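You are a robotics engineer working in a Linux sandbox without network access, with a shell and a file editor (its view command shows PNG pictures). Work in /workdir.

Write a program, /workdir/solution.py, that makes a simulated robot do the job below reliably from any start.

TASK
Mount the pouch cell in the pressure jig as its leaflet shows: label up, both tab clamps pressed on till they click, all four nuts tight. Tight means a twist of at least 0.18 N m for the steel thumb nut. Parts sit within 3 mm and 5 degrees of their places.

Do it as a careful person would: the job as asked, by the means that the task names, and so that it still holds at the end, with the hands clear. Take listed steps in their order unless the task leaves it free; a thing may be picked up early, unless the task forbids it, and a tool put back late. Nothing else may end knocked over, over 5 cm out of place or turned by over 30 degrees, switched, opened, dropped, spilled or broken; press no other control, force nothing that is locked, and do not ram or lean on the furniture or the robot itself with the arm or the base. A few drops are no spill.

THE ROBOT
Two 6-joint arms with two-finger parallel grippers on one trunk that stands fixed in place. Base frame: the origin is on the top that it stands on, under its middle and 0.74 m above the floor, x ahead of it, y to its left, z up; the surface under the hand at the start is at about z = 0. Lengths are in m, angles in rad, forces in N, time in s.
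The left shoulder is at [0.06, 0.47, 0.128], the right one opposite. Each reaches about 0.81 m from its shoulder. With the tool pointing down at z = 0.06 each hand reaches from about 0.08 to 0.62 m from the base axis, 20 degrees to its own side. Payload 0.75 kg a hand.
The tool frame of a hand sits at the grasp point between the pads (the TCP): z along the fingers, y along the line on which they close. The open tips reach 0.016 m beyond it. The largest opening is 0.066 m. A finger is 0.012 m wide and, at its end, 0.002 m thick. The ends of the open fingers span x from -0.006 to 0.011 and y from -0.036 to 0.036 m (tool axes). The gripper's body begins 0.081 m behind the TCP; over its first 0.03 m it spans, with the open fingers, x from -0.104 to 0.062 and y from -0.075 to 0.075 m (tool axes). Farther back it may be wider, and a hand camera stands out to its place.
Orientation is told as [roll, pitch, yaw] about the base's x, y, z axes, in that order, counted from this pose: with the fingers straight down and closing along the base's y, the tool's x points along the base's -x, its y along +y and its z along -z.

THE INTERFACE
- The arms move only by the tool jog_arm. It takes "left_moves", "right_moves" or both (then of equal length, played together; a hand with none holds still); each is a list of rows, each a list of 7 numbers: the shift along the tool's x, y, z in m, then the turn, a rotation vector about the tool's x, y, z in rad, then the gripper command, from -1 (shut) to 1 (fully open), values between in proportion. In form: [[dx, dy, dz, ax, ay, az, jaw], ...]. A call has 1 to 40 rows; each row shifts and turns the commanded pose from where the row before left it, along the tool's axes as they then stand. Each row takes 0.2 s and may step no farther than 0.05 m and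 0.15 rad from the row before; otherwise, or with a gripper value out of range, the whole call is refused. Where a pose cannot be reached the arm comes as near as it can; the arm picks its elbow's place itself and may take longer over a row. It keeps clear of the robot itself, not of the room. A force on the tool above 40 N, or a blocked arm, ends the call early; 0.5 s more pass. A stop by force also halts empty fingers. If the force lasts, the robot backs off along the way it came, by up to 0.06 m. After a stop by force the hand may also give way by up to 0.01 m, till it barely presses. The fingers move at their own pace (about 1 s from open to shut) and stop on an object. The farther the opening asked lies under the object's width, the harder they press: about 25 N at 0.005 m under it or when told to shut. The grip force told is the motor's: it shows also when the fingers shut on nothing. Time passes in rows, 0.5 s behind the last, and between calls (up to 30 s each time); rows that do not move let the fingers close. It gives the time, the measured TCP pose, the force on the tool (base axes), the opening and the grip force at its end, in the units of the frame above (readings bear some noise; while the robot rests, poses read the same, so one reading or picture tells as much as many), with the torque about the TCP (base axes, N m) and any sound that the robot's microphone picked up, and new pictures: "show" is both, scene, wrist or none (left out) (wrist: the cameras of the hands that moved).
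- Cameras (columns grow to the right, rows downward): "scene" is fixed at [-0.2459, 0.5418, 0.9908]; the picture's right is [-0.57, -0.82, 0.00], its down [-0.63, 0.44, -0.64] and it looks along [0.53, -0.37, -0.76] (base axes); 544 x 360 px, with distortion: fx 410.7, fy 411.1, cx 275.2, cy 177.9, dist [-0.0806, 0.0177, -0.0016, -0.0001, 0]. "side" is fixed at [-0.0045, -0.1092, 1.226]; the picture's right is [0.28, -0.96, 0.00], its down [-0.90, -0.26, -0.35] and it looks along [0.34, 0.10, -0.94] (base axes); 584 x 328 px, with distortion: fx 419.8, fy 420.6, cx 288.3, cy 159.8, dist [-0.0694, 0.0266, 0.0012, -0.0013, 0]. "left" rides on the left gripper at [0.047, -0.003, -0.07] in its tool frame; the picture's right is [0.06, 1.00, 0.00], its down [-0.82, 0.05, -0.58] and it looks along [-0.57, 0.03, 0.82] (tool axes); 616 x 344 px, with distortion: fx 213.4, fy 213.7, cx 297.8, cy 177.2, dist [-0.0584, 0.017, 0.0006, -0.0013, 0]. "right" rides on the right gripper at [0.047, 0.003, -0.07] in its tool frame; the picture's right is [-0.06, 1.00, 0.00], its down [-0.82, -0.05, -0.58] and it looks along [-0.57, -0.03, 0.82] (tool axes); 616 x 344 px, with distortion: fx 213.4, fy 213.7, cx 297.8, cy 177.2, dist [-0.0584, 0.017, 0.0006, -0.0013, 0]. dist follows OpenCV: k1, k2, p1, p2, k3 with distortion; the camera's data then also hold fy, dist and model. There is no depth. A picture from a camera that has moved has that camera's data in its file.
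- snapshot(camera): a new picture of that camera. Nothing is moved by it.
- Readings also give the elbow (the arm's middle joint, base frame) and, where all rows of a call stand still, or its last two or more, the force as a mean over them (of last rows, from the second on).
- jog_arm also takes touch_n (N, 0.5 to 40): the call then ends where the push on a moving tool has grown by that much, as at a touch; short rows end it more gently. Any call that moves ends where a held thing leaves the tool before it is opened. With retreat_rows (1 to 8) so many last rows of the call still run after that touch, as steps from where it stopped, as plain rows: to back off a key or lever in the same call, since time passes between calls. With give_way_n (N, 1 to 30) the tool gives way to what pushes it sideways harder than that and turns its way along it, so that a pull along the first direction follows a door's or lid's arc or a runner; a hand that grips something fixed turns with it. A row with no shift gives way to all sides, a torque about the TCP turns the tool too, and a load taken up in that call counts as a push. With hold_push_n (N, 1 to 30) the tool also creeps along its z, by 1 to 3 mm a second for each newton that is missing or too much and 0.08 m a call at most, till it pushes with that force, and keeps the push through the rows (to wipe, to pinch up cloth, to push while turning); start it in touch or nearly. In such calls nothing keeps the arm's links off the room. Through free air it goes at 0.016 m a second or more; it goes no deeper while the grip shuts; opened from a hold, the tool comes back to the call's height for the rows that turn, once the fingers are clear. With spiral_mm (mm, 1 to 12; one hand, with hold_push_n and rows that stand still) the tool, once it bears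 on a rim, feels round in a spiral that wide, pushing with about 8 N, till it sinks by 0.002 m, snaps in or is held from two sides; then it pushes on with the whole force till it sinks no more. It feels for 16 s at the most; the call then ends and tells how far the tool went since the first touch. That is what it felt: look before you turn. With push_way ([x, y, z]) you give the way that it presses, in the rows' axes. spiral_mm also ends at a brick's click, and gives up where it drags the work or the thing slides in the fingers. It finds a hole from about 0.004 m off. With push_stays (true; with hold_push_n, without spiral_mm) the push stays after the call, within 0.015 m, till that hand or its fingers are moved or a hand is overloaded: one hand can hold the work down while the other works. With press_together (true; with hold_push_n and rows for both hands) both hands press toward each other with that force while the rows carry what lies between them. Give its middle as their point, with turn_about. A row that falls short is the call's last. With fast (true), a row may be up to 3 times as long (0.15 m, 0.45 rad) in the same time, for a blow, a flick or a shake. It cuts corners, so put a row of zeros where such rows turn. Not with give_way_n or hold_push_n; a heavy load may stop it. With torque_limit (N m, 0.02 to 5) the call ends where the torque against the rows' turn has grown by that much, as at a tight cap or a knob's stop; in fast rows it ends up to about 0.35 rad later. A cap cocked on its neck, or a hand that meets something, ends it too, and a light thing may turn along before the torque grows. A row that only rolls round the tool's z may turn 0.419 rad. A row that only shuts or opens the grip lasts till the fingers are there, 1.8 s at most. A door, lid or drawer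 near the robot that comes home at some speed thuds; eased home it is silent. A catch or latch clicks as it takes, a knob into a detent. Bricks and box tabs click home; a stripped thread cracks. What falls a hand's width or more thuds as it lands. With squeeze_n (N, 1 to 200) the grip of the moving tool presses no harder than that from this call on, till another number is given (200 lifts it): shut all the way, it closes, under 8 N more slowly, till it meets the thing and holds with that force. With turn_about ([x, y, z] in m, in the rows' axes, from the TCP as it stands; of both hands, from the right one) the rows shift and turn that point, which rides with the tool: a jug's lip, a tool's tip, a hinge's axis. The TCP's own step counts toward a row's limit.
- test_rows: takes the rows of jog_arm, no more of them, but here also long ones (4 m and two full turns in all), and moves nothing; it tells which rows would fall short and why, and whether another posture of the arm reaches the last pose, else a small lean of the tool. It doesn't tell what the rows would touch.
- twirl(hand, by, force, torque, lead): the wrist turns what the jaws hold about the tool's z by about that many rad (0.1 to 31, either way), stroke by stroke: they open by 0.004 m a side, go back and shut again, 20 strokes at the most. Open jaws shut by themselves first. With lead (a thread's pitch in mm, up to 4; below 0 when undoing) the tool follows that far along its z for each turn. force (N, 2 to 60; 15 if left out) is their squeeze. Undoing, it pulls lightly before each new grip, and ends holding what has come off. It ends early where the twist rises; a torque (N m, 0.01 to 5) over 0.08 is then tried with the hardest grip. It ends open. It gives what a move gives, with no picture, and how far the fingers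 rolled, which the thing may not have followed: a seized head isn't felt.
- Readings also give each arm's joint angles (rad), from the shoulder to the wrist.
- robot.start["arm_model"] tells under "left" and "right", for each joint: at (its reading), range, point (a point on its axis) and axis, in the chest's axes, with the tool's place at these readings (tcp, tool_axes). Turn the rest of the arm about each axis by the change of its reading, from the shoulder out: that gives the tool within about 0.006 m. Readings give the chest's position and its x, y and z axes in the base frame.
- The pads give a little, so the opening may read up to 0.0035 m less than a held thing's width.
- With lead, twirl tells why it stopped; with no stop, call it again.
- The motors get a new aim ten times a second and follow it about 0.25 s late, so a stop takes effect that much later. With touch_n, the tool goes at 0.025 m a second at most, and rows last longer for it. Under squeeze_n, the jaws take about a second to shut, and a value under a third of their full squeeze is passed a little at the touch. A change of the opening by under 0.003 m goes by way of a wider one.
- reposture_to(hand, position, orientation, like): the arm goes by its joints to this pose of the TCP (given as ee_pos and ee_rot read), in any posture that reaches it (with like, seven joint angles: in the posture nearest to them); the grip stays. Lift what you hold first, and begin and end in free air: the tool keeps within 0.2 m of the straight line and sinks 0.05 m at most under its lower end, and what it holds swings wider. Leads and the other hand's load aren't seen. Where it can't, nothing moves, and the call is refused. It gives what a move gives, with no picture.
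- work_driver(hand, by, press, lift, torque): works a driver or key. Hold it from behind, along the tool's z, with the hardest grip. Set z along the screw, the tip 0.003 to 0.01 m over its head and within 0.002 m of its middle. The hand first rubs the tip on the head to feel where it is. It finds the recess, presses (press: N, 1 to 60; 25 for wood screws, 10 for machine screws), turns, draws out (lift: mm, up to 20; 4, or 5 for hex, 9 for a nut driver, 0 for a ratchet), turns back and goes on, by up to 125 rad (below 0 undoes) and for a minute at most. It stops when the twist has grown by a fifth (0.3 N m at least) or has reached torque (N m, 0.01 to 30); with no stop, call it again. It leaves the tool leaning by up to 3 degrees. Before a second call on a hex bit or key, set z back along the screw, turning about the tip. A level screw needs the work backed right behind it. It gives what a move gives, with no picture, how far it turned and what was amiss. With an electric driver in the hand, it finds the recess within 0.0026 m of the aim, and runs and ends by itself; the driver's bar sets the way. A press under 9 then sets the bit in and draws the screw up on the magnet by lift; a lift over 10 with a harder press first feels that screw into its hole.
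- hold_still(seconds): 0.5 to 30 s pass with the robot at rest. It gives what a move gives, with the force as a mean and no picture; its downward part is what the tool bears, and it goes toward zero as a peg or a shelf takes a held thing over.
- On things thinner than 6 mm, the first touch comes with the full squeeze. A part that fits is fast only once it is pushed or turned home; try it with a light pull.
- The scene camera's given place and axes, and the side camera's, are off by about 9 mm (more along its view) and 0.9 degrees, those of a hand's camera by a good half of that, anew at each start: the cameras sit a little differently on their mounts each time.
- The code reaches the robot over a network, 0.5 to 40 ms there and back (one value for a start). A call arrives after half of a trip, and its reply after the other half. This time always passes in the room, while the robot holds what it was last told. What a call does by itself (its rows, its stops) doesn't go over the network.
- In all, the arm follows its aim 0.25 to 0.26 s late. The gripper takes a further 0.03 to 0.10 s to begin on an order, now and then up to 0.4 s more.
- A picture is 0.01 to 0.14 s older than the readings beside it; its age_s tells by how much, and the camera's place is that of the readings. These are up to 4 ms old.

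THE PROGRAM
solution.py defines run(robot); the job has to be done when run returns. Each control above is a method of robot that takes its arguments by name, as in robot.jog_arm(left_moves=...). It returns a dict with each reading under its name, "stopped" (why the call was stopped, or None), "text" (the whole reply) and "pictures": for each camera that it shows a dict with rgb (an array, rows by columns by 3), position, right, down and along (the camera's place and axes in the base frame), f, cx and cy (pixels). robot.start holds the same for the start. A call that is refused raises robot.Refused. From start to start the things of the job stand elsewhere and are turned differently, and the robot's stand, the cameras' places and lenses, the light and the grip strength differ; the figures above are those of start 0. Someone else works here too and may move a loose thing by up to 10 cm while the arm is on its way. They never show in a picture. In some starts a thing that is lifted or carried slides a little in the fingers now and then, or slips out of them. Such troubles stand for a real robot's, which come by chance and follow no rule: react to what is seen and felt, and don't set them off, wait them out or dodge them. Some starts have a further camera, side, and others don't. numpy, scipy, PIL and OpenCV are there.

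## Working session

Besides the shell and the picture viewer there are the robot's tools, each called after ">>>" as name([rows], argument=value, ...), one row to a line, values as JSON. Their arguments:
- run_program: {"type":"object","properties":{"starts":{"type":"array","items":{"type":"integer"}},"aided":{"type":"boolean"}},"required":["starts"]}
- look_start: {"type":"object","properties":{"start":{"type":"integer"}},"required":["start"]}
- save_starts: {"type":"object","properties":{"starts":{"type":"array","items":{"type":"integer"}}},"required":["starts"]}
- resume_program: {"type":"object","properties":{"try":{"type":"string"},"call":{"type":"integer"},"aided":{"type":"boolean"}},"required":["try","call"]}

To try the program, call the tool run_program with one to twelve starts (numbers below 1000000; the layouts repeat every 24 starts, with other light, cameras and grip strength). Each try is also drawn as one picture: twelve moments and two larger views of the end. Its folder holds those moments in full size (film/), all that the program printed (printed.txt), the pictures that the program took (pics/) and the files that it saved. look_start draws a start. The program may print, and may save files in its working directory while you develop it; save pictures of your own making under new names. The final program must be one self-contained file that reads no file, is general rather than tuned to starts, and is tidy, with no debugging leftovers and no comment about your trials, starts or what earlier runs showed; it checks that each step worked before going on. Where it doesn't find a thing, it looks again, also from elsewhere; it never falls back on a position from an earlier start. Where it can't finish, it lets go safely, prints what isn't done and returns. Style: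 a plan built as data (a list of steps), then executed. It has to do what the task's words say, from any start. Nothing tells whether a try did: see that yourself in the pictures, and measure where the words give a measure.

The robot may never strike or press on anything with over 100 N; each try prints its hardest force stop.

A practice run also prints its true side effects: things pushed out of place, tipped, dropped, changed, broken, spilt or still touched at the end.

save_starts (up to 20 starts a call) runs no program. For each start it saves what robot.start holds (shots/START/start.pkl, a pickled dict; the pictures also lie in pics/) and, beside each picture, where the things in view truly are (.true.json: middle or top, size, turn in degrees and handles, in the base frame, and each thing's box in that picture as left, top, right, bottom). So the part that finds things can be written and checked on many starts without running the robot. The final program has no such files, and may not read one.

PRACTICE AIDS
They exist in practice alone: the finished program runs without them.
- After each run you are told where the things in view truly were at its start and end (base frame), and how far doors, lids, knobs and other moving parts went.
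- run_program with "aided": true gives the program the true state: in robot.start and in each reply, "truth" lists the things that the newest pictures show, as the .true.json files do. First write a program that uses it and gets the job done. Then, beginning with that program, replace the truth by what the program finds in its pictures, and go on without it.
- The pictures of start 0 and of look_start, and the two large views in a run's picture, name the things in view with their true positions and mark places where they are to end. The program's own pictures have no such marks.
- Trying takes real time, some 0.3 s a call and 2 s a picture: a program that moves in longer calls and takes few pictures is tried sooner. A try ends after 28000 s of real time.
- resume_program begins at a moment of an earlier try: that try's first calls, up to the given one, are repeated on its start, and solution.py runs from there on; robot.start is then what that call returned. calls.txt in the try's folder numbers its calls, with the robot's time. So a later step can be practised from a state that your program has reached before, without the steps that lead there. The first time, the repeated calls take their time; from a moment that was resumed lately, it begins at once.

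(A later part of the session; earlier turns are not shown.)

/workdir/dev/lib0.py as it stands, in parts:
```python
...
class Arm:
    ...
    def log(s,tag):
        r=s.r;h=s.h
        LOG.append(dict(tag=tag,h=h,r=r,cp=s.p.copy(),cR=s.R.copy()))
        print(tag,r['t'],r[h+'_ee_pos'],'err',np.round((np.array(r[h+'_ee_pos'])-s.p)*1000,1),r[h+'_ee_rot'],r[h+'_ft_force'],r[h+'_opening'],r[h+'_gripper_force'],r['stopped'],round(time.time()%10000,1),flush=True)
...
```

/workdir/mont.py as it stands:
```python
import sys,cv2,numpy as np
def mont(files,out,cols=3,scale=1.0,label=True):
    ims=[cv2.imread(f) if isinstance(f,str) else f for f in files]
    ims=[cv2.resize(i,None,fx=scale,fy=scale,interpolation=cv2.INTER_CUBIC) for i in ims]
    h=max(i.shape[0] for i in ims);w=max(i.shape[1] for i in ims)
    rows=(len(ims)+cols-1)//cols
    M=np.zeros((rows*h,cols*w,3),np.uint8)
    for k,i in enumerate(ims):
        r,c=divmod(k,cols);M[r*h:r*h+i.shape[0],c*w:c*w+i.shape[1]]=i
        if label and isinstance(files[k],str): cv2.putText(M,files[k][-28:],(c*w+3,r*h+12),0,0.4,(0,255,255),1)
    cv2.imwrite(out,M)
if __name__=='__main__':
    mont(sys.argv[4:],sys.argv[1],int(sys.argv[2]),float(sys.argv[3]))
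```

```bash
cd /workdir; ls runs; for d in runs/00[5-8]*; do head -1 $d/printed.txt; tail -1 $d/printed.txt; done; cat runs/005*/printed.txt
```

```text
003_start0
004_start9
005_start0
005_start17
005_start23
005_start9
start 0.0 [0.3586, 0.3442, 0.3082] err [0. 0. 0.] [0.007, 0.012, -0.002] [0.7, 0.0, -0.5] 0.066 0.0 None 4059.1
steel thumb nut 74.7 [0.4042, 0.0365, 0.0256] err [353.2 -85.4 -29.4] [0.011, -0.225, 2.155] [-4.8, 6.0, 0.1] 0.0663 0.0 None 4155.3
start 0.0 [0.3529, 0.4033, 0.3097] err [0. 0. 0.] [0.005, 0.012, 0.0] [0.0, -1.0, -0.5] 0.0659 0.1 None 4061.7
steel thumb nut 64.8 [0.4358, 0.1009, 0.0411] err [258.8 -24.2 -13.9] [0.066, -0.353, 2.269] [-6.4, 6.3, 0.4] 0.066 0.1 None 4149.4
start 0.0 [0.3574, 0.4183, 0.2709] err [0. 0. 0.] [0.002, 0.012, -0.002] [0.3, 0.0, -0.2] 0.0661 0.1 None 4057.5
steel thumb nut 72.5 [0.4754, 0.479, 0.03] err [283.5 370.3 -25. ] [0.44, -0.124, -2.792] [7.1, 2.1, 3.8] 0.0652 0.0 stopped in row 4 (left hand): the force on the tool passed its limit at 40 N (the readings are from after the stop); the commanded pose is now the measured one 4144.2
start 0.0 [0.2908, 0.2014, 0.3018] err [0. 0. 0.] [0.01, 0.009, -0.003] [0.0, -0.5, 0.3] 0.066 0.2 None 4061.6
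steel thumb nut 62.8 [0.2733, 0.3825, 0.0509] err [107.3  67.4  -4.1] [0.452, -1.342, 2.293] [4.1, -0.8, 4.4] 0.0661 0.0 stopped in row 3 (left hand): the force on the tool passed its limit at 47 N (the readings are from after the stop); the commanded pose is now the measured one 4159.6
start 0.0 [0.3586, 0.3442, 0.3082] err [0. 0. 0.] [0.007, 0.012, -0.002] [0.7, 0.0, -0.5] 0.066 0.0 None 4059.1
leaf 2.2 [0.4998, 0.379, 0.1744] err [-0.2 -1.   4.4] [-0.007, -0.553, -0.002] [0.2, 0.2, 4.2] 0.066 0.2 None 4061.5
leaf 4.1 [0.497, 0.202, 0.1652] err [-3.   2.  -4.8] [0.002, -0.546, 0.0] [-8.1, 6.9, -2.1] 0.066 0.2 None 4063.8
leaf 5.7 [0.5488, 0.2001, 0.2588] err [-1.2  0.1 -1.2] [0.002, -0.548, 0.002] [-12.1, 8.9, -7.3] 0.066 0.0 None 4065.6
leaf 7.7 [0.551, 0.382, 0.2511] err [ 1.   2.  -8.9] [0.0, -0.531, 0.007] [13.1, -3.3, 4.0] 0.066 0.0 None 4068.0
jig 10.4 [0.3114, 0.2104, 0.1387] err [ 4.4 -1.6  3.7] [0.009, -0.014, -0.803] [1.0, -1.5, 3.2] 0.066 0.1 None 4071.1
jig 11.8 [0.3431, 0.1768, 0.1399] err [ 1.5  0.9 -0.1] [0.007, 0.15, -0.803] [-8.0, 8.3, -2.9] 0.066 0.0 None 4072.5
jig 13.9 [0.3098, 0.2114, 0.1314] err [ 2.8 -0.6 -3.6] [0.015, 0.005, -0.01] [8.4, -8.1, 0.7] 0.066 0.2 None 4074.8
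jig 15.3 [0.3577, 0.2126, 0.1396] err [ 0.7  1.  -0.4] [0.005, 0.145, -0.009] [-7.9, 6.3, -4.2] 0.066 0.0 None 4076.6
jig 17.4 [0.3097, 0.212, 0.1309] err [ 2.7  0.  -4.1] [0.009, -0.005, 0.792] [7.1, -6.2, 0.0] 0.066 0.0 None 4079.1
jig 18.8 [0.3411, 0.2486, 0.1388] err [-1.   1.  -1.2] [0.005, 0.143, 0.796] [-6.8, 3.9, -3.0] 0.066 0.0 None 4080.7
jig 21.0 [0.3072, 0.2139, 0.132] err [ 0.2  1.9 -3. ] [0.0, -0.011, 1.588] [6.8, -5.9, 0.4] 0.066 0.0 None 4083.0
jig 22.3 [0.3063, 0.2624, 0.1409] err [0.4 0.4 0.9] [0.005, 0.136, 1.595] [8.9, -5.2, 1.3] 0.066 0.0 None 4084.7
jig 24.3 [0.3058, 0.2514, 0.1389] err [-1.2 39.4  3.9] [0.054, 0.12, 2.395] [-4.2, 4.4, -0.8] 0.066 0.1 None 4087.1
jig 25.6 [0.2706, 0.2841, 0.1377] err [-34.6 122.1  -2.3] [0.052, 0.269, 2.402] [6.1, -5.0, 2.6] 0.066 0.0 None 4088.9
jig 27.8 [0.307, 0.2525, 0.1386] err [ 0.  40.5  3.6] [-0.056, 0.129, 1.6] [-6.0, 5.2, -3.3] 0.066 0.1 None 4091.2
jig 29.2 [0.3048, 0.2979, 0.136] err [ 34.9 119.4  -4. ] [-0.051, 0.267, 1.583] [7.6, -3.5, 1.5] 0.066 0.0 None 4092.9
jig 31.3 [0.3069, 0.2513, 0.1379] err [-0.1 39.3  2.9] [-0.126, 0.05, 0.796] [-6.4, 6.0, -3.4] 0.066 0.1 None 4095.3
jig 32.7 [0.3414, 0.2867, 0.1399] err [84.3 71.4 -0.1] [-0.131, 0.197, 0.771] [-7.6, 2.4, -3.2] 0.066 0.1 None 4096.8
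 35.8 [0.3752, 0.1639, 0.1679] err [ -24.8 -258.1   17.9] [0.129, 0.196, 2.401] [-8.4, 6.5, -3.1] 0.066 0.0 None 4099.1
pouch cell 37.4 [0.3715, 0.1511, 0.0752] err [ -43.4 -268.8   20.2] [0.125, 0.201, 2.405] [1.7, -0.6, 4.0] 0.066 0.0 None 4100.8
pouch cell 38.6 [0.3879, 0.1343, 0.0767] err [  12.7 -291.2   21.7] [0.132, 0.001, 2.363] [-8.6, 8.0, -2.2] 0.066 0.1 None 4102.4
pouch cell 39.3 [0.3892, 0.1354, 0.0768] err [ -21.7 -296.9   21.8] [0.138, 0.001, 2.372] [-3.7, 3.0, 0.9] 0.066 0.1 None 4103.7
pouch cell 40.3 [0.399, 0.1279, 0.0755] err [  17.1 -276.9   20.5] [0.15, -0.092, 2.351] [-9.7, 8.4, -1.3] 0.066 0.0 None 4106.5
 43.0 [0.3846, 0.0714, 0.1788] err [  85.6 -350.6   28.8] [-0.068, 0.222, 1.424] [11.9, -12.6, 3.3] 0.066 0.1 None 4109.0
red tab clamp 44.6 [0.3923, 0.0617, 0.0972] err [  78.6 -357.3   42.2] [-0.089, 0.239, 1.416] [1.8, -0.1, 3.3] 0.066 0.0 None 4111.4
red tab clamp 46.1 [0.3837, 0.0249, 0.1019] err [ 109.2 -402.    46.9] [-0.077, -0.063, 1.44] [-11.3, 15.6, -4.7] 0.066 0.1 None 4113.4
red tab clamp 47.9 [0.3797, 0.0382, 0.0858] err [  76.7 -398.3   30.8] [0.042, 0.054, 2.148] [12.1, -15.8, 0.2] 0.066 0.0 None 4115.6
red tab clamp 48.9 [0.3926, 0.0233, 0.0992] err [ 100.2 -374.6   44.2] [0.045, -0.07, 2.138] [-12.9, 17.7, -3.9] 0.066 0.2 None 4117.0
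red tab clamp 49.6 [0.3927, 0.0232, 0.0994] err [ 106.6 -406.5   44.4] [0.045, -0.07, 2.138] [-1.7, 2.3, 1.3] 0.066 0.1 None 4118.5
red tab clamp 50.4 [0.3952, 0.0207, 0.0988] err [  74.8 -388.5   43.8] [0.047, -0.098, 2.129] [-8.7, 9.8, -1.7] 0.066 0.0 None 4120.1
red tab clamp 51.3 [0.3952, 0.0214, 0.0932] err [  98.1 -385.7   38.2] [0.049, -0.105, 2.133] [6.5, -8.5, 1.5] 0.066 0.0 None 4121.2
red tab clamp 52.0 [0.3956, 0.021, 0.0981] err [  93.4 -425.8   43.1] [0.047, -0.101, 2.133] [-7.7, 8.2, 0.0] 0.066 0.0 None 4122.2
 52.8 [0.3946, 0.0231, 0.1081] err [ -80.4 -256.9  -41.9] [0.047, -0.1, 2.131] [-4.1, 5.2, -0.1] 0.066 0.0 None 4122.8
pressure plate 54.4 [0.3784, 0.0432, 0.0254] err [-110.2 -230.6  -49.6] [0.051, -0.119, 2.134] [14.5, -17.5, -1.1] 0.066 0.0 None 4125.4
pressure plate 55.2 [0.3785, 0.0431, 0.0254] err [-109.9 -243.7  -49.6] [0.048, -0.119, 2.147] [13.6, -16.8, -0.8] 0.066 0.0 None 4127.6
 56.5 [0.4166, 0.041, 0.1065] err [-58.4 -79.  -43.5] [0.072, -0.087, 1.934] [-6.4, 6.9, -0.9] 0.066 0.0 None 4128.5
black top plate 58.0 [0.4059, 0.0564, 0.0335] err [-80.6 -53.9 -41.5] [0.07, -0.082, 1.925] [12.4, -15.6, 6.2] 0.0659 0.0 None 4130.1
black top plate 59.1 [0.4046, 0.0551, 0.0328] err [-85.1 -67.9 -42.2] [0.043, -0.092, 2.196] [5.8, -7.7, 1.6] 0.066 0.1 None 4132.1
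 60.5 [0.4145, 0.0381, 0.1059] err [ 306.5 -194.9  -44.1] [0.047, -0.098, 2.152] [-6.3, 8.3, 0.2] 0.066 0.0 None 4133.0
silicone pad 62.3 [0.3972, 0.0515, 0.0247] err [ 286.2 -166.8  -30.3] [0.044, -0.08, 2.157] [5.8, -7.3, 15.1] 0.0656 0.1 None 4135.3
silicone pad 63.4 [0.4028, 0.0433, 0.0254] err [ 299.8 -214.2  -29.6] [0.04, -0.191, 2.176] [15.0, -18.0, 4.0] 0.0662 0.0 stopped in row 3 (left hand): the force on the tool passed its limit at 40 N (the readings are from after the stop); the commanded pose is now the measured one 4137.8
silicone pad 64.1 [0.4027, 0.0433, 0.0254] err [ 281.3 -182.9  -29.6] [0.04, -0.189, 2.176] [14.0, -17.2, 3.5] 0.0662 0.1 None 4139.3
silicone pad 65.0 [0.406, 0.0391, 0.0294] err [ 320.3 -205.2  -25.6] [0.045, -0.22, 2.164] [-9.0, 11.0, 0.4] 0.0662 0.1 None 4140.8
 65.9 [0.4016, 0.0448, 0.0422] err [ 227.6 -143.2 -107.8] [0.049, -0.25, 2.162] [2.8, -4.0, -5.1] 0.0663 0.1 None 4141.6
blue spring 67.4 [0.3946, 0.0528, 0.0266] err [ 215.  -121.3  -28.4] [0.027, -0.122, 2.157] [-11.2, 13.5, -0.4] 0.0663 0.0 stopped in row 5 (left hand): the force on the tool passed its limit at 47 N (the readings are from after the stop); the commanded pose is now the measured one 4143.9
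blue spring 68.4 [0.4044, 0.0393, 0.0256] err [ 239.8 -171.9  -29.4] [0.026, -0.235, 2.161] [-7.1, 8.4, 1.8] 0.0663 0.0 None 4145.1
blue spring 69.2 [0.4044, 0.0393, 0.0256] err [ 216.  -144.5  -29.4] [0.026, -0.235, 2.159] [-6.9, 8.8, 1.4] 0.0663 0.0 None 4147.4
blue spring 70.0 [0.4044, 0.0393, 0.0256] err [ 254.4 -155.8  -29.4] [0.026, -0.235, 2.159] [-6.2, 8.1, 2.1] 0.0663 0.1 None 4149.3
 70.7 [0.4013, 0.0433, 0.0304] err [ 330.3  -63.7 -119.6] [0.028, -0.257, 2.156] [9.3, -12.5, -3.4] 0.0663 0.1 None 4150.6
steel thumb nut 72.1 [0.3967, 0.0488, 0.0259] err [325.2 -43.2 -29.1] [0.009, -0.131, 2.149] [-10.3, 13.5, -1.1] 0.0663 0.1 stopped in row 4 (left hand): the force on the tool passed its limit at 56 N (the readings are from after the stop); the commanded pose is now the measured one 4152.7
steel thumb nut 73.1 [0.4042, 0.0364, 0.0255] err [334.  -95.6 -29.5] [0.012, -0.225, 2.147] [-5.7, 8.0, 1.1] 0.0663 0.1 None 4153.7
steel thumb nut 73.9 [0.4042, 0.0365, 0.0256] err [321.2 -61.5 -29.4] [0.011, -0.225, 2.155] [-4.6, 6.8, 0.7] 0.0663 0.0 None 4154.5
steel thumb nut 74.7 [0.4042, 0.0365, 0.0256] err [353.2 -85.4 -29.4] [0.011, -0.225, 2.155] [-4.8, 6.0, 0.1] 0.0663 0.0 None 4155.3
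start 0.0 [0.3529, 0.4033, 0.3097] err [0. 0. 0.] [0.005, 0.012, 0.0] [0.0, -1.0, -0.5] 0.0659 0.1 None 4061.7
jig 2.4 [0.2842, 0.2348, 0.1386] err [-0.8  0.8  3.6] [0.007, -0.007, -0.803] [0.1, -0.7, 3.7] 0.0659 0.1 None 4064.5
jig 3.7 [0.3173, 0.2002, 0.14] err [-2.2  2.4  0. ] [0.009, 0.153, -0.808] [-6.1, 8.2, -2.6] 0.0659 0.1 None 4066.2
jig 5.8 [0.2872, 0.2337, 0.1327] err [ 2.2 -0.3 -2.3] [0.01, 0.002, -0.012] [7.3, -6.9, 0.1] 0.0659 0.0 None 4068.6
jig 7.1 [0.335, 0.2354, 0.141] err [0.  1.9 1. ] [0.012, 0.147, -0.011] [-7.5, 5.6, -3.0] 0.0659 0.0 None 4070.3
jig 9.2 [0.2872, 0.2339, 0.1314] err [ 2.2 -0.1 -3.6] [0.01, -0.005, 0.791] [7.9, -7.9, 0.6] 0.0659 0.1 None 4072.4
jig 10.5 [0.3187, 0.2702, 0.1398] err [-1.5  0.7 -0.2] [0.003, 0.141, 0.787] [-3.8, 2.5, -0.2] 0.0659 0.1 None 4073.9
jig 12.6 [0.2861, 0.2354, 0.1332] err [ 1.1  1.4 -1.8] [-0.007, -0.005, 1.585] [3.2, -2.0, 1.4] 0.0659 0.1 None 4076.6
jig 14.0 [0.2847, 0.2838, 0.1377] err [ 0.7 -0.2 -2.3] [-0.002, 0.134, 1.587] [6.5, -5.2, 0.7] 0.0659 0.1 None 4078.3
jig 15.9 [0.2833, 0.2731, 0.1373] err [-1.7 39.1  2.3] [0.051, 0.119, 2.395] [-3.3, 2.5, -2.9] 0.0659 0.0 None 4080.7
jig 17.2 [0.2484, 0.3045, 0.1367] err [-34.7 120.5  -3.3] [0.049, 0.269, 2.41] [5.2, -5.2, 2.4] 0.0659 0.0 None 4082.2
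jig 19.3 [0.2838, 0.2738, 0.1374] err [-1.2 39.8  2.4] [-0.058, 0.122, 1.606] [-5.8, 4.3, -3.9] 0.0659 0.1 None 4084.1
jig 20.6 [0.2836, 0.3218, 0.1378] err [ 35.8 121.2  -2.2] [-0.056, 0.267, 1.586] [7.1, -3.4, 1.1] 0.0659 0.0 None 4085.9
jig 22.8 [0.2831, 0.2739, 0.1378] err [-1.9 39.9  2.8] [-0.129, 0.049, 0.806] [-5.4, 4.4, -3.4] 0.0659 0.0 None 4088.1
jig 24.1 [0.3164, 0.3094, 0.1414] err [81.3 72.   1.4] [-0.129, 0.19, 0.778] [-7.7, 2.2, -2.5] 0.0659 0.1 None 4089.6
 27.4 [0.333, 0.2018, 0.1637] err [ -46.  -193.2   13.7] [0.12, 0.189, 2.402] [-5.5, 5.0, -3.2] 0.0659 0.1 None 4091.9
pouch cell 28.9 [0.3329, 0.1892, 0.0737] err [ -60.7 -202.4   18.7] [0.122, 0.199, 2.409] [1.6, -0.1, 4.5] 0.0659 0.1 None 4094.0
pouch cell 30.4 [0.3576, 0.164, 0.0769] err [   2.9 -236.7   21.9] [0.131, -0.103, 2.351] [-8.9, 7.8, -0.8] 0.0659 0.0 None 4097.2
pouch cell 31.1 [0.3577, 0.1639, 0.077] err [ -33.1 -240.4   22. ] [0.131, -0.103, 2.351] [-7.9, 7.1, -1.2] 0.0659 0.1 None 4098.3
pouch cell 32.0 [0.373, 0.1515, 0.0744] err [  13.6 -228.    19.4] [0.145, -0.252, 2.319] [-9.3, 9.0, -1.0] 0.0659 0.1 None 4099.7
 35.0 [0.4216, 0.097, 0.1739] err [ 136.6 -249.    23.9] [0.019, 0.136, 1.197] [-12.0, 10.7, -3.3] 0.0659 0.0 None 4102.0
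red tab clamp 36.5 [0.4235, 0.0961, 0.0812] err [ 125.4 -242.7   26.2] [0.005, 0.142, 1.195] [1.6, -1.1, 4.2] 0.0659 0.0 None 4103.8
red tab clamp 38.0 [0.407, 0.0593, 0.0841] err [ 143.9 -298.8   29.1] [0.016, -0.15, 1.18] [-11.7, 15.4, -2.1] 0.0659 0.1 None 4105.7
red tab clamp 40.3 [0.4063, 0.0832, 0.0684] err [ 113.1 -275.4   13.4] [0.089, -0.044, 2.262] [14.5, -14.8, -1.1] 0.0659 0.0 None 4108.0
red tab clamp 41.2 [0.4157, 0.0743, 0.0808] err [ 144.3 -250.7   25.8] [0.098, -0.115, 2.245] [-13.5, 13.8, -1.7] 0.0659 0.1 None 4109.5
red tab clamp 41.9 [0.4159, 0.0743, 0.0808] err [ 140.9 -282.9   25.8] [0.098, -0.115, 2.245] [-9.3, 9.1, -0.3] 0.0659 0.1 None 4110.9
red tab clamp 42.7 [0.4206, 0.0703, 0.0792] err [ 119.  -257.    24.2] [0.103, -0.161, 2.234] [-14.6, 14.4, -2.7] 0.0659 0.0 None 4112.0
red tab clamp 43.4 [0.4209, 0.0705, 0.0791] err [ 142.2 -261.9   24.1] [0.103, -0.161, 2.234] [1.6, -2.2, 1.6] 0.0659 0.1 None 4113.1
red tab clamp 44.1 [0.4236, 0.0687, 0.0782] err [ 128.1 -300.    23.2] [0.107, -0.188, 2.227] [-14.8, 14.5, -2.8] 0.0659 0.1 None 4114.1
 45.0 [0.4251, 0.0755, 0.1214] err [ -49.9 -204.5  -28.6] [0.108, -0.178, 2.223] [-3.8, 3.5, 1.1] 0.0659 0.1 None 4115.0
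pressure plate 46.4 [0.4002, 0.097, 0.0352] err [ -88.4 -176.8  -39.8] [0.117, -0.216, 2.229] [8.7, -9.8, -2.8] 0.0658 0.0 None 4117.8
pressure plate 47.1 [0.4004, 0.097, 0.0354] err [ -88.  -189.8  -39.6] [0.11, -0.218, 2.259] [5.8, -6.8, -2.9] 0.0659 0.0 None 4119.5
 48.5 [0.4408, 0.0884, 0.1197] err [-11.2 -30.6 -30.3] [0.131, -0.157, 2.098] [-2.9, 2.6, 1.6] 0.0659 0.0 None 4120.5
black top plate 50.1 [0.4222, 0.1065, 0.0564] err [-41.   -2.5 -18.6] [0.127, -0.152, 2.103] [7.9, -7.4, 14.2] 0.0656 0.0 None 4123.4
black top plate 51.0 [0.4224, 0.1032, 0.0555] err [-44.4 -18.3 -19.5] [0.096, -0.157, 2.281] [12.7, -11.2, 11.9] 0.0658 0.1 None 4125.9
 52.1 [0.4329, 0.1035, 0.119] err [ 205.9 -359.5  -31. ] [0.099, -0.192, 2.283] [-16.5, 16.0, -3.9] 0.066 0.1 None 4127.1
silicone pad 53.6 [0.4107, 0.1203, 0.0337] err [ 168.7 -342.1  -21.3] [0.096, -0.168, 2.295] [11.2, -9.6, 10.3] 0.0659 0.1 None 4129.1
silicone pad 54.7 [0.4274, 0.1065, 0.0355] err [ 225.4 -357.5  -19.5] [0.108, -0.384, 2.266] [-14.6, 16.2, 15.0] 0.066 0.0 None 4131.5
silicone pad 55.4 [0.4275, 0.1066, 0.0354] err [ 190.7 -367.7  -19.6] [0.108, -0.384, 2.266] [-10.7, 11.3, 15.7] 0.0659 0.0 None 4133.2
silicone pad 56.3 [0.432, 0.1047, 0.0357] err [ 221.3 -339.4  -19.3] [0.103, -0.389, 2.262] [-5.5, 7.3, 16.9] 0.0659 0.1 None 4135.2
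 57.1 [0.4306, 0.1058, 0.0355] err [ 239.6   43.8 -114.5] [0.106, -0.399, 2.256] [-2.4, 4.8, 7.8] 0.066 0.1 None 4136.7
blue spring 58.3 [0.4265, 0.1089, 0.0378] err [230.9  61.2 -17.2] [0.089, -0.297, 2.259] [-14.4, 13.7, -0.1] 0.066 0.0 stopped in row 3 (left hand): the force on the tool passed its limit at 47 N (the readings are from after the stop); the commanded pose is now the measured one 4139.3
blue spring 59.0 [0.4331, 0.1039, 0.0336] err [249.7  18.1 -21.4] [0.093, -0.383, 2.262] [-8.7, 7.6, -0.4] 0.066 0.0 None 4140.5
blue spring 59.8 [0.4331, 0.1031, 0.0353] err [228.1  46.4 -19.7] [0.087, -0.365, 2.269] [10.5, -10.1, 4.3] 0.0659 0.0 None 4142.0
blue spring 60.5 [0.4349, 0.102, 0.0378] err [267.3  31.2 -17.2] [0.087, -0.363, 2.267] [-2.4, 3.4, 1.2] 0.066 0.1 None 4143.1
 61.2 [0.4317, 0.1048, 0.0395] err [ 230.7  -13.2 -110.5] [0.091, -0.386, 2.265] [-4.7, 4.5, -2.2] 0.066 0.0 None 4143.5
steel thumb nut 62.4 [0.4266, 0.1088, 0.0449] err [220.    4.7 -10.1] [0.063, -0.273, 2.269] [-11.5, 10.5, 0.3] 0.066 0.0 stopped in row 3 (left hand): the force on the tool passed its limit at 61 N (the readings are from after the stop); the commanded pose is now the measured one 4145.5
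steel thumb nut 63.4 [0.4375, 0.0994, 0.045] err [245.8 -41.8 -10. ] [0.068, -0.34, 2.264] [-4.5, 5.6, 1.6] 0.066 0.1 None 4147.0
steel thumb nut 64.1 [0.4353, 0.1012, 0.0342] err [219.9 -12.5 -20.8] [0.068, -0.359, 2.269] [12.9, -12.5, -0.2] 0.066 0.0 None 4148.1
steel thumb nut 64.8 [0.4358, 0.1009, 0.0411] err [258.8 -24.2 -13.9] [0.066, -0.353, 2.269] [-6.4, 6.3, 0.4] 0.066 0.1 None 4149.4
start 0.0 [0.3574, 0.4183, 0.2709] err [0. 0. 0.] [0.002, 0.012, -0.002] [0.3, 0.0, -0.2] 0.0661 0.1 None 4057.5
jig 2.4 [0.2959, 0.2132, 0.1355] err [-1.1  3.2  0.5] [0.006, 0.003, -0.826] [-4.3, 4.3, 0.5] 0.0661 0.1 None 4060.6
jig 3.7 [0.3304, 0.1756, 0.1397] err [-0.3  2.6 -0.3] [0.01, 0.152, -0.827] [-7.5, 7.2, -1.8] 0.0661 0.1 None 4062.5
jig 5.8 [0.2992, 0.2107, 0.1298] err [ 2.2  0.7 -5.2] [0.016, 0.005, -0.029] [8.0, -8.1, 1.0] 0.0661 0.0 None 4065.0
jig 7.2 [0.3473, 0.2106, 0.1398] err [ 0.3  2.2 -0.2] [0.012, 0.143, -0.028] [-7.6, 5.8, -2.1] 0.0661 0.0 None 4066.9
jig 9.3 [0.299, 0.2095, 0.1306] err [ 2.  -0.5 -4.4] [0.01, -0.005, 0.77] [6.4, -6.0, -1.1] 0.0661 0.1 None 4069.4
jig 10.6 [0.3323, 0.2461, 0.138] err [-0.7  1.4 -2. ] [0.005, 0.143, 0.768] [-6.1, 3.1, -3.1] 0.0661 0.0 None 4071.2
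jig 12.8 [0.2985, 0.2111, 0.1315] err [ 1.5  1.1 -3.5] [-0.002, -0.014, 1.56] [0.0, 0.4, -3.5] 0.0661 0.1 None 4073.8
jig 14.1 [0.2981, 0.2603, 0.1383] err [ 1.   0.3 -1.7] [0.002, 0.136, 1.565] [7.4, -6.0, 1.2] 0.0661 0.0 None 4075.2
jig 16.1 [0.2978, 0.2493, 0.138] err [ 0.8 39.3  3. ] [0.045, 0.122, 2.363] [-4.8, 3.4, -1.0] 0.0661 0.0 None 4077.7
jig 17.4 [0.2639, 0.2829, 0.1363] err [-30.1 122.8  -3.7] [0.046, 0.265, 2.377] [5.4, -5.0, 2.6] 0.0661 0.1 None 4079.2
jig 19.5 [0.2974, 0.2505, 0.137] err [ 0.4 40.5  2. ] [-0.056, 0.121, 1.573] [-4.8, 5.1, -2.8] 0.0661 0.1 None 4081.0
jig 20.9 [0.2982, 0.2988, 0.1366] err [ 39.1 121.4  -3.4] [-0.051, 0.262, 1.559] [7.8, -4.7, 1.9] 0.0661 0.0 None 4082.5
jig 23.0 [0.2976, 0.251, 0.1372] err [ 0.6 41.   2.2] [-0.122, 0.047, 0.78] [-5.5, 4.8, -2.3] 0.0661 0.1 None 4084.7
jig 24.3 [0.3328, 0.2845, 0.1403] err [85.6 70.   0.3] [-0.127, 0.192, 0.749] [-8.1, 2.7, -2.4] 0.0661 0.0 None 4086.3
 27.7 [0.4139, 0.1877, 0.1658] err [ 125.9 -256.3   15.8] [0.139, 0.176, 2.496] [-7.0, 5.9, -3.0] 0.0661 0.1 None 4089.1
pouch cell 29.2 [0.4104, 0.1747, 0.0738] err [ 107.5 -267.6   18.8] [0.136, 0.185, 2.503] [1.0, 0.0, 3.9] 0.0661 0.1 None 4091.2
pouch cell 30.3 [0.4293, 0.1597, 0.0758] err [ 166.1 -287.1   20.8] [0.148, -0.016, 2.463] [-9.8, 7.1, -2.1] 0.0661 0.0 None 4092.9
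pouch cell 31.1 [0.4298, 0.16, 0.0757] err [ 131.2 -294.6   20.7] [0.148, -0.014, 2.463] [0.0, -0.6, 2.5] 0.0661 0.0 None 4094.1
pouch cell 32.0 [0.4402, 0.1544, 0.0744] err [ 169.9 -271.9   19.4] [0.157, -0.11, 2.443] [-12.0, 8.3, -1.2] 0.0661 0.0 None 4096.0
 35.2 [0.6458, 0.4941, 0.0956] err [ 77.8 315.1 -54.4] [-0.129, 0.216, 1.169] [-10.8, -1.5, -0.4] 0.0661 0.0 None 4098.4
red tab clamp 36.6 [0.6502, 0.4923, 0.055] err [ 69.2 320.8   0. ] [-0.157, 0.209, 1.098] [-24.1, -1.9, 1.8] 0.0642 0.1 stopped in row 5 (left hand): the force on the tool passed its limit at 58 N (the readings are from after the stop); the commanded pose is now the measured one 4100.6
red tab clamp 38.1 [0.6345, 0.454, 0.0514] err [ 88.2 262.6  -3.6] [-0.148, -0.085, 1.148] [20.1, -0.5, -1.0] 0.0659 0.1 None 4102.6
red tab clamp 41.2 [0.6347, 0.4832, 0.059] err [ 58.3 291.7   4. ] [0.187, 0.185, 2.632] [1.7, 0.3, 2.9] 0.0659 0.1 None 4105.8
red tab clamp 42.5 [0.6425, 0.4777, 0.0409] err [ 88.4 319.5 -14.1] [0.213, 0.056, 2.618] [8.2, 0.5, -5.5] 0.0658 0.0 None 4107.5
red tab clamp 44.3 [0.6224, 0.4782, 0.0343] err [ 64.2 287.8 -20.7] [0.337, 0.007, -3.03] [7.1, 1.2, -4.7] 0.0659 0.0 None 4109.8
red tab clamp 45.0 [0.6284, 0.4786, 0.0475] err [ 44.1 318.6  -7.5] [0.337, 0.028, -3.035] [-10.9, -1.9, -1.6] 0.0659 0.0 None 4111.0
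red tab clamp 45.8 [0.6284, 0.4801, 0.0481] err [ 66.9 314.6  -6.9] [0.342, 0.028, -3.028] [-5.9, -1.6, -1.9] 0.0659 0.0 None 4112.3
red tab clamp 46.5 [0.6296, 0.4801, 0.0529] err [ 50.7 278.6  -2.1] [0.345, 0.017, -3.042] [-17.9, -3.0, -0.6] 0.0659 0.0 None 4113.5
 47.9 [0.5964, 0.5138, 0.1233] err [121.4 233.8 -26.7] [0.35, -0.003, -3.015] [18.4, 4.1, 0.2] 0.0659 0.1 None 4114.9
pressure plate 49.2 [0.5837, 0.4856, 0.0533] err [ 95.1 211.8 -21.7] [0.352, -0.005, -3.013] [17.0, 2.2, -2.9] 0.0659 0.0 None 4116.7
pressure plate 49.9 [0.5837, 0.4852, 0.0524] err [ 95.3 198.4 -22.6] [0.358, -0.019, -2.969] [18.0, 3.5, -1.5] 0.0659 0.1 None 4117.9
 50.9 [0.5794, 0.5031, 0.0932] err [257.4 535.1 -56.8] [0.368, -0.019, -2.965] [2.7, 0.0, -5.7] 0.0659 0.0 None 4118.6
black top plate 52.2 [0.5716, 0.475, 0.0383] err [242.7 520.3 -36.7] [0.366, 0.011, -2.969] [4.2, 1.3, 2.5] 0.0659 0.0 None 4119.9
black top plate 52.9 [0.5701, 0.4746, 0.0357] err [233.4 509.4 -39.3] [0.372, -0.007, -2.927] [6.3, 1.6, 1.8] 0.0659 0.0 None 4121.1
 54.0 [0.5608, 0.5038, 0.0911] err [158.8  96.8 -58.9] [0.38, -0.03, -2.925] [2.0, 0.9, -5.7] 0.0659 0.1 None 4121.9
silicone pad 55.6 [0.5577, 0.4701, 0.0268] err [140.9  65.8 -28.2] [0.387, 0.005, -2.911] [2.5, 2.4, 13.8] 0.0651 0.2 None 4123.1
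silicone pad 56.7 [0.5691, 0.4727, 0.0286] err [191.7  61.2 -26.4] [0.394, -0.12, -2.953] [15.2, 2.7, 3.0] 0.0653 0.2 stopped in row 3 (left hand): the force on the tool passed its limit at 40 N (the readings are from after the stop); the commanded pose is now the measured one 4124.3
silicone pad 57.5 [0.5691, 0.4727, 0.0286] err [155.8  55.8 -26.4] [0.394, -0.12, -2.953] [14.8, 2.0, 2.1] 0.0654 0.0 None 4125.4
silicone pad 58.2 [0.5691, 0.4727, 0.0286] err [185.9  82.1 -26.4] [0.394, -0.119, -2.953] [14.2, 2.3, 2.5] 0.0654 0.0 None 4126.6
 59.3 [0.5503, 0.4941, 0.0766] err [382.3 347.1 -73.4] [0.403, -0.129, -2.957] [12.7, 2.7, -3.7] 0.066 0.1 None 4127.2
blue spring 61.0 [0.5395, 0.4724, 0.0341] err [366.7 339.6 -20.9] [0.405, -0.075, -2.901] [-3.8, -2.0, 1.0] 0.0653 0.1 stopped in row 5 (left hand): the force on the tool passed its limit at 45 N (the readings are from after the stop); the commanded pose is now the measured one 4129.4
blue spring 61.9 [0.55, 0.477, 0.0342] err [389.9 306.3 -20.8] [0.415, -0.157, -2.948] [-13.9, -2.3, 0.8] 0.0658 0.0 None 4130.6
blue spring 62.6 [0.5509, 0.478, 0.0338] err [368.8 336.1 -21.2] [0.415, -0.152, -2.943] [2.9, -0.1, 3.1] 0.0658 0.1 None 4131.4
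blue spring 63.4 [0.5533, 0.4801, 0.0317] err [408.8 324.6 -23.3] [0.428, -0.194, -2.967] [-12.0, -3.1, 0.1] 0.0658 0.1 None 4132.2
 65.9 [0.449, 0.5126, 0.0949] err [233.  410.6 -55.1] [0.246, 0.349, 2.649] [10.1, 3.1, -2.7] 0.0658 0.2 None 4133.2
steel thumb nut 67.4 [0.464, 0.4804, 0.0209] err [242.1 392.2 -34.1] [0.208, 0.4, 2.606] [3.2, 0.0, 15.6] 0.0657 0.0 None 4135.0
steel thumb nut 69.0 [0.4827, 0.4781, 0.0247] err [276.5 353.1 -30.3] [0.216, 0.069, 2.592] [-15.0, 3.2, 9.1] 0.0664 0.3 None 4138.8
steel thumb nut 71.3 [0.4697, 0.4742, 0.0282] err [239.2 376.2 -26.8] [0.438, 0.131, -2.805] [16.4, 3.2, 12.9] 0.0637 0.1 None 4142.5
steel thumb nut 72.5 [0.4754, 0.479, 0.03] err [283.5 370.3 -25. ] [0.44, -0.124, -2.792] [7.1, 2.1, 3.8] 0.0652 0.0 stopped in row 4 (left hand): the force on the tool passed its limit at 40 N (the readings are from after the stop); the commanded pose is now the measured one 4144.2
start 0.0 [0.2908, 0.2014, 0.3018] err [0. 0. 0.] [0.01, 0.009, -0.003] [0.0, -0.5, 0.3] 0.066 0.2 None 4061.6
jig 2.2 [0.2977, 0.2098, 0.1392] err [-0.3 -0.2  4.2] [0.001, -0.014, -0.827] [-0.3, -0.4, 4.5] 0.066 0.0 None 4064.2
jig 3.5 [0.3298, 0.1732, 0.1401] err [-2.   0.1  0.1] [0.002, 0.145, -0.827] [-7.7, 7.3, -2.7] 0.066 0.1 None 4065.8
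jig 5.6 [0.2989, 0.209, 0.1313] err [ 0.9 -1.  -3.7] [0.007, 0.009, -0.035] [7.4, -8.6, 0.6] 0.066 0.0 None 4068.3
jig 7.0 [0.3473, 0.209, 0.1404] err [-0.7  0.5  0.4] [0.002, 0.147, -0.026] [-8.1, 7.6, -3.8] 0.066 0.0 None 4070.2
jig 9.1 [0.2989, 0.2094, 0.1309] err [ 0.9 -0.6 -4.1] [0.01, 0.003, 0.77] [6.8, -6.3, -0.8] 0.066 0.0 None 4072.5
jig 10.4 [0.3323, 0.2444, 0.1393] err [-1.6 -0.4 -0.7] [0.002, 0.147, 0.77] [-7.2, 4.4, -3.4] 0.066 0.0 None 4074.0
jig 12.5 [0.298, 0.209, 0.1332] err [ 0.  -1.  -1.8] [0.003, -0.004, 1.564] [1.2, -1.2, -0.9] 0.066 0.0 None 4076.3
jig 13.9 [0.2979, 0.2578, 0.1383] err [-0.1 -2.2 -1.7] [0.003, 0.143, 1.565] [7.1, -5.1, 0.1] 0.066 0.1 None 4077.8
jig 15.8 [0.2982, 0.2497, 0.1382] err [ 0.2 39.7  3.2] [0.057, 0.12, 2.379] [-3.5, 3.9, -2.3] 0.066 0.1 None 4079.8
jig 17.1 [0.2636, 0.2823, 0.1366] err [-31.5 122.2  -3.4] [0.057, 0.271, 2.389] [6.3, -5.6, 0.8] 0.066 0.0 None 4081.2
jig 19.2 [0.2977, 0.2508, 0.1382] err [-0.3 40.8  3.2] [-0.052, 0.136, 1.583] [-5.8, 4.9, -2.9] 0.066 0.1 None 4083.2
jig 20.6 [0.2985, 0.298, 0.1362] err [ 38.4 120.7  -3.8] [-0.045, 0.275, 1.566] [7.4, -4.9, 2.0] 0.066 0.0 None 4084.8
jig 22.7 [0.2978, 0.2498, 0.1383] err [-0.2 39.8  3.3] [-0.126, 0.056, 0.78] [-5.3, 5.9, -3.1] 0.066 0.0 None 4087.0
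jig 24.0 [0.3325, 0.2848, 0.1413] err [84.3 70.4  1.3] [-0.134, 0.2, 0.763] [-8.1, 3.1, -3.6] 0.066 0.1 None 4088.4
 27.7 [0.3747, 0.3399, 0.1457] err [198.7 128.9  -4.3] [0.119, 0.101, 2.785] [-7.8, 2.6, -3.0] 0.066 0.1 None 4091.0
pouch cell 29.3 [0.3687, 0.3329, 0.0542] err [186.6 135.6  -0.8] [0.119, 0.106, 2.796] [1.2, 0.0, 4.8] 0.066 0.1 None 4092.9
pouch cell 30.8 [0.4034, 0.3191, 0.0549] err [ 2.376e+02  8.530e+01 -1.000e-01] [0.128, -0.195, 2.744] [-10.1, 3.2, -0.2] 0.066 0.1 None 4095.8
pouch cell 31.5 [0.4035, 0.3191, 0.055] err [213.  111.8   0. ] [0.128, -0.195, 2.744] [-8.9, 3.4, -0.1] 0.066 0.0 None 4096.9
pouch cell 32.6 [0.4293, 0.3122, 0.0489] err [277.5  95.   -6.1] [0.145, -0.392, 2.709] [-11.0, 4.5, 0.5] 0.066 0.1 None 4098.3
 34.0 [0.44, 0.3205, 0.1323] err [ 53.  -62.5 -17.7] [0.156, -0.417, 2.698] [2.0, -0.2, -5.0] 0.066 0.0 None 4099.3
red tab clamp 35.5 [0.3905, 0.3299, 0.0559] err [-11.  -49.2   0.9] [0.152, -0.408, 2.705] [12.5, -3.2, -2.4] 0.066 0.0 None 4101.0
red tab clamp 37.0 [0.4235, 0.3144, 0.0469] err [ 60.7 -75.   -8.1] [0.183, -0.683, 2.637] [-13.3, 5.7, 2.0] 0.066 0.0 None 4102.9
red tab clamp 37.8 [0.4235, 0.3143, 0.0469] err [ 31.6 -82.9  -8.1] [0.183, -0.683, 2.637] [-12.0, 4.4, 0.7] 0.066 0.1 None 4104.1
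red tab clamp 38.9 [0.4419, 0.3096, 0.0375] err [ 63.  -49.8 -17.5] [0.227, -0.885, 2.573] [-21.1, 8.5, 12.0] 0.0657 0.0 None 4107.7
red tab clamp 39.6 [0.4419, 0.3096, 0.0375] err [ 67.3 -81.9 -17.5] [0.227, -0.885, 2.573] [-20.4, 9.3, 11.7] 0.0657 0.1 None 4111.0
red tab clamp 40.3 [0.4422, 0.3097, 0.0379] err [ 34.6 -59.2 -17.1] [0.232, -0.899, 2.566] [-23.4, 10.7, 15.7] 0.0656 0.1 None 4114.2
red tab clamp 41.1 [0.4423, 0.3097, 0.0378] err [ 58.1 -58.6 -17.2] [0.232, -0.899, 2.566] [-13.9, 5.7, 16.1] 0.0656 0.0 None 4116.9
red tab clamp 41.8 [0.4423, 0.3099, 0.0377] err [ 50.6 -97.7 -17.3] [0.229, -0.901, 2.568] [-22.1, 8.9, 15.6] 0.0657 0.1 None 4120.0
 42.5 [0.4423, 0.3098, 0.0377] err [ -48.7  -35.2 -112.3] [0.229, -0.901, 2.568] [-20.1, 7.5, 15.2] 0.0657 0.0 None 4122.1
pressure plate 43.7 [0.4013, 0.3226, 0.028] err [-104.1  -18.2  -47. ] [0.164, -0.852, 2.608] [-9.9, 5.1, 2.1] 0.0661 0.0 stopped in row 4 (left hand): the force on the tool passed its limit at 47 N (the readings are from after the stop); the commanded pose is now the measured one 4125.2
pressure plate 44.4 [0.4027, 0.3222, 0.0282] err [-100.5  -31.5  -46.8] [0.166, -0.853, 2.606] [-13.5, 5.2, 2.9] 0.0661 0.1 None 4126.4
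 45.4 [0.4403, 0.3105, 0.0619] err [-34.7 190.5 -88.1] [0.172, -0.855, 2.593] [-15.2, 6.4, 0.6] 0.0661 0.0 None 4127.0
black top plate 46.7 [0.3798, 0.333, 0.0257] err [-106.7  222.7  -49.3] [0.154, -0.86, 2.614] [11.3, -4.2, 6.6] 0.0661 0.0 None 4128.9
black top plate 47.4 [0.38, 0.3337, 0.0256] err [-109.7  210.7  -49.4] [0.154, -0.86, 2.618] [8.4, -3.7, 5.2] 0.066 0.0 None 4130.4
 48.5 [0.4321, 0.3176, 0.0736] err [ 123.1 -123.4  -76.4] [0.164, -0.855, 2.606] [-15.2, 5.6, 0.7] 0.0661 0.1 None 4131.5
silicone pad 50.0 [0.3562, 0.3461, 0.0256] err [ 32.3 -93.2 -29.4] [0.145, -0.866, 2.629] [9.4, -3.7, 9.6] 0.0661 0.0 None 4133.4
silicone pad 51.3 [0.3733, 0.3401, 0.0256] err [  89.1 -103.8  -29.4] [0.183, -1.033, 2.576] [12.3, -4.9, -1.1] 0.0661 0.0 stopped in row 4 (left hand): the force on the tool passed its limit at 42 N (the readings are from after the stop); the commanded pose is now the measured one 4136.6
silicone pad 52.0 [0.3731, 0.3402, 0.0257] err [  53.5 -111.4  -29.3] [0.183, -1.033, 2.576] [5.3, -1.9, 0.2] 0.0661 0.1 None 4138.6
silicone pad 53.1 [0.3822, 0.3374, 0.0355] err [ 90.9 -85.9 -19.5] [0.213, -1.127, 2.538] [10.3, -3.7, 0.7] 0.0661 0.1 stopped in row 3 (left hand): the force on the tool passed its limit at 40 N (the readings are from after the stop); the commanded pose is now the measured one 4141.4
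 53.8 [0.3849, 0.3363, 0.0378] err [ 221.9  226.3 -112.2] [0.211, -1.119, 2.539] [-9.2, 3.4, -0.4] 0.0661 0.0 None 4142.8
blue spring 55.1 [0.3286, 0.3578, 0.0255] err [161.5 262.2 -29.5] [0.189, -1.077, 2.559] [-8.8, 3.1, 2.6] 0.0661 0.1 stopped in row 5 (left hand): the force on the tool passed its limit at 40 N (the readings are from after the stop); the commanded pose is now the measured one 4144.8
blue spring 56.1 [0.3323, 0.3578, 0.0321] err [176.2 223.8 -22.9] [0.241, -1.164, 2.501] [6.1, -1.4, 4.3] 0.0661 0.0 stopped in row 3 (left hand): the force on the tool passed its limit at 46 N (the readings are from after the stop); the commanded pose is now the measured one 4146.5
blue spring 56.9 [0.3318, 0.357, 0.031] err [154.9 252.7 -24. ] [0.229, -1.155, 2.517] [9.0, -4.5, 0.2] 0.0661 0.1 None 4148.3
blue spring 57.9 [0.3348, 0.3572, 0.0402] err [194.9 237.6 -14.8] [0.314, -1.241, 2.431] [7.5, -1.6, 2.9] 0.0661 0.3 stopped in row 3 (left hand): the force on the tool passed its limit at 46 N (the readings are from after the stop); the commanded pose is now the measured one 4150.6
 58.6 [0.3487, 0.3511, 0.0529] err [157.7  35.1 -97.1] [0.304, -1.224, 2.44] [-10.5, 4.2, 2.9] 0.0661 0.0 None 4151.5
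steel thumb nut 60.1 [0.268, 0.3844, 0.037] err [ 67.3  79.8 -18. ] [0.283, -1.209, 2.465] [15.7, -6.7, 4.1] 0.0661 0.1 None 4153.5
steel thumb nut 61.1 [0.2709, 0.3838, 0.0444] err [ 96.1  48.8 -10.6] [0.372, -1.279, 2.372] [5.1, -1.4, 5.0] 0.0661 0.0 stopped in row 3 (left hand): the force on the tool passed its limit at 58 N (the readings are from after the stop); the commanded pose is now the measured one 4155.7
steel thumb nut 61.8 [0.2699, 0.3833, 0.0431] err [ 63.9  66.8 -11.9] [0.339, -1.268, 2.412] [7.2, -3.9, -0.7] 0.0661 0.2 None 4157.4
steel thumb nut 62.8 [0.2733, 0.3825, 0.0509] err [107.3  67.4  -4.1] [0.452, -1.342, 2.293] [4.1, -0.8, 4.4] 0.0661 0.0 stopped in row 3 (left hand): the force on the tool passed its limit at 47 N (the readings are from after the stop); the commanded pose is now the measured one 4159.6
```

```bash
cd /workdir; python3 - <<'E'
import pickle,cv2
from mont import mont
L=pickle.load(open('runs/005_start0/log.pkl','rb'))
ims=[l['r']['pictures']['left']['rgb'][::-1,::-1,::-1].copy() for l in L if l['tag']=='leaf']
mont([i[90:] for i in ims[:4]],'v/a.png',1,2.5)
ims=[l['r']['pictures']['left']['rgb'][:260,100:500,::-1].copy() for l in L if l['tag']=='jig']
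mont(ims[:8],'v/b.png',3,1.6)
E
```

```text
(no output)
```

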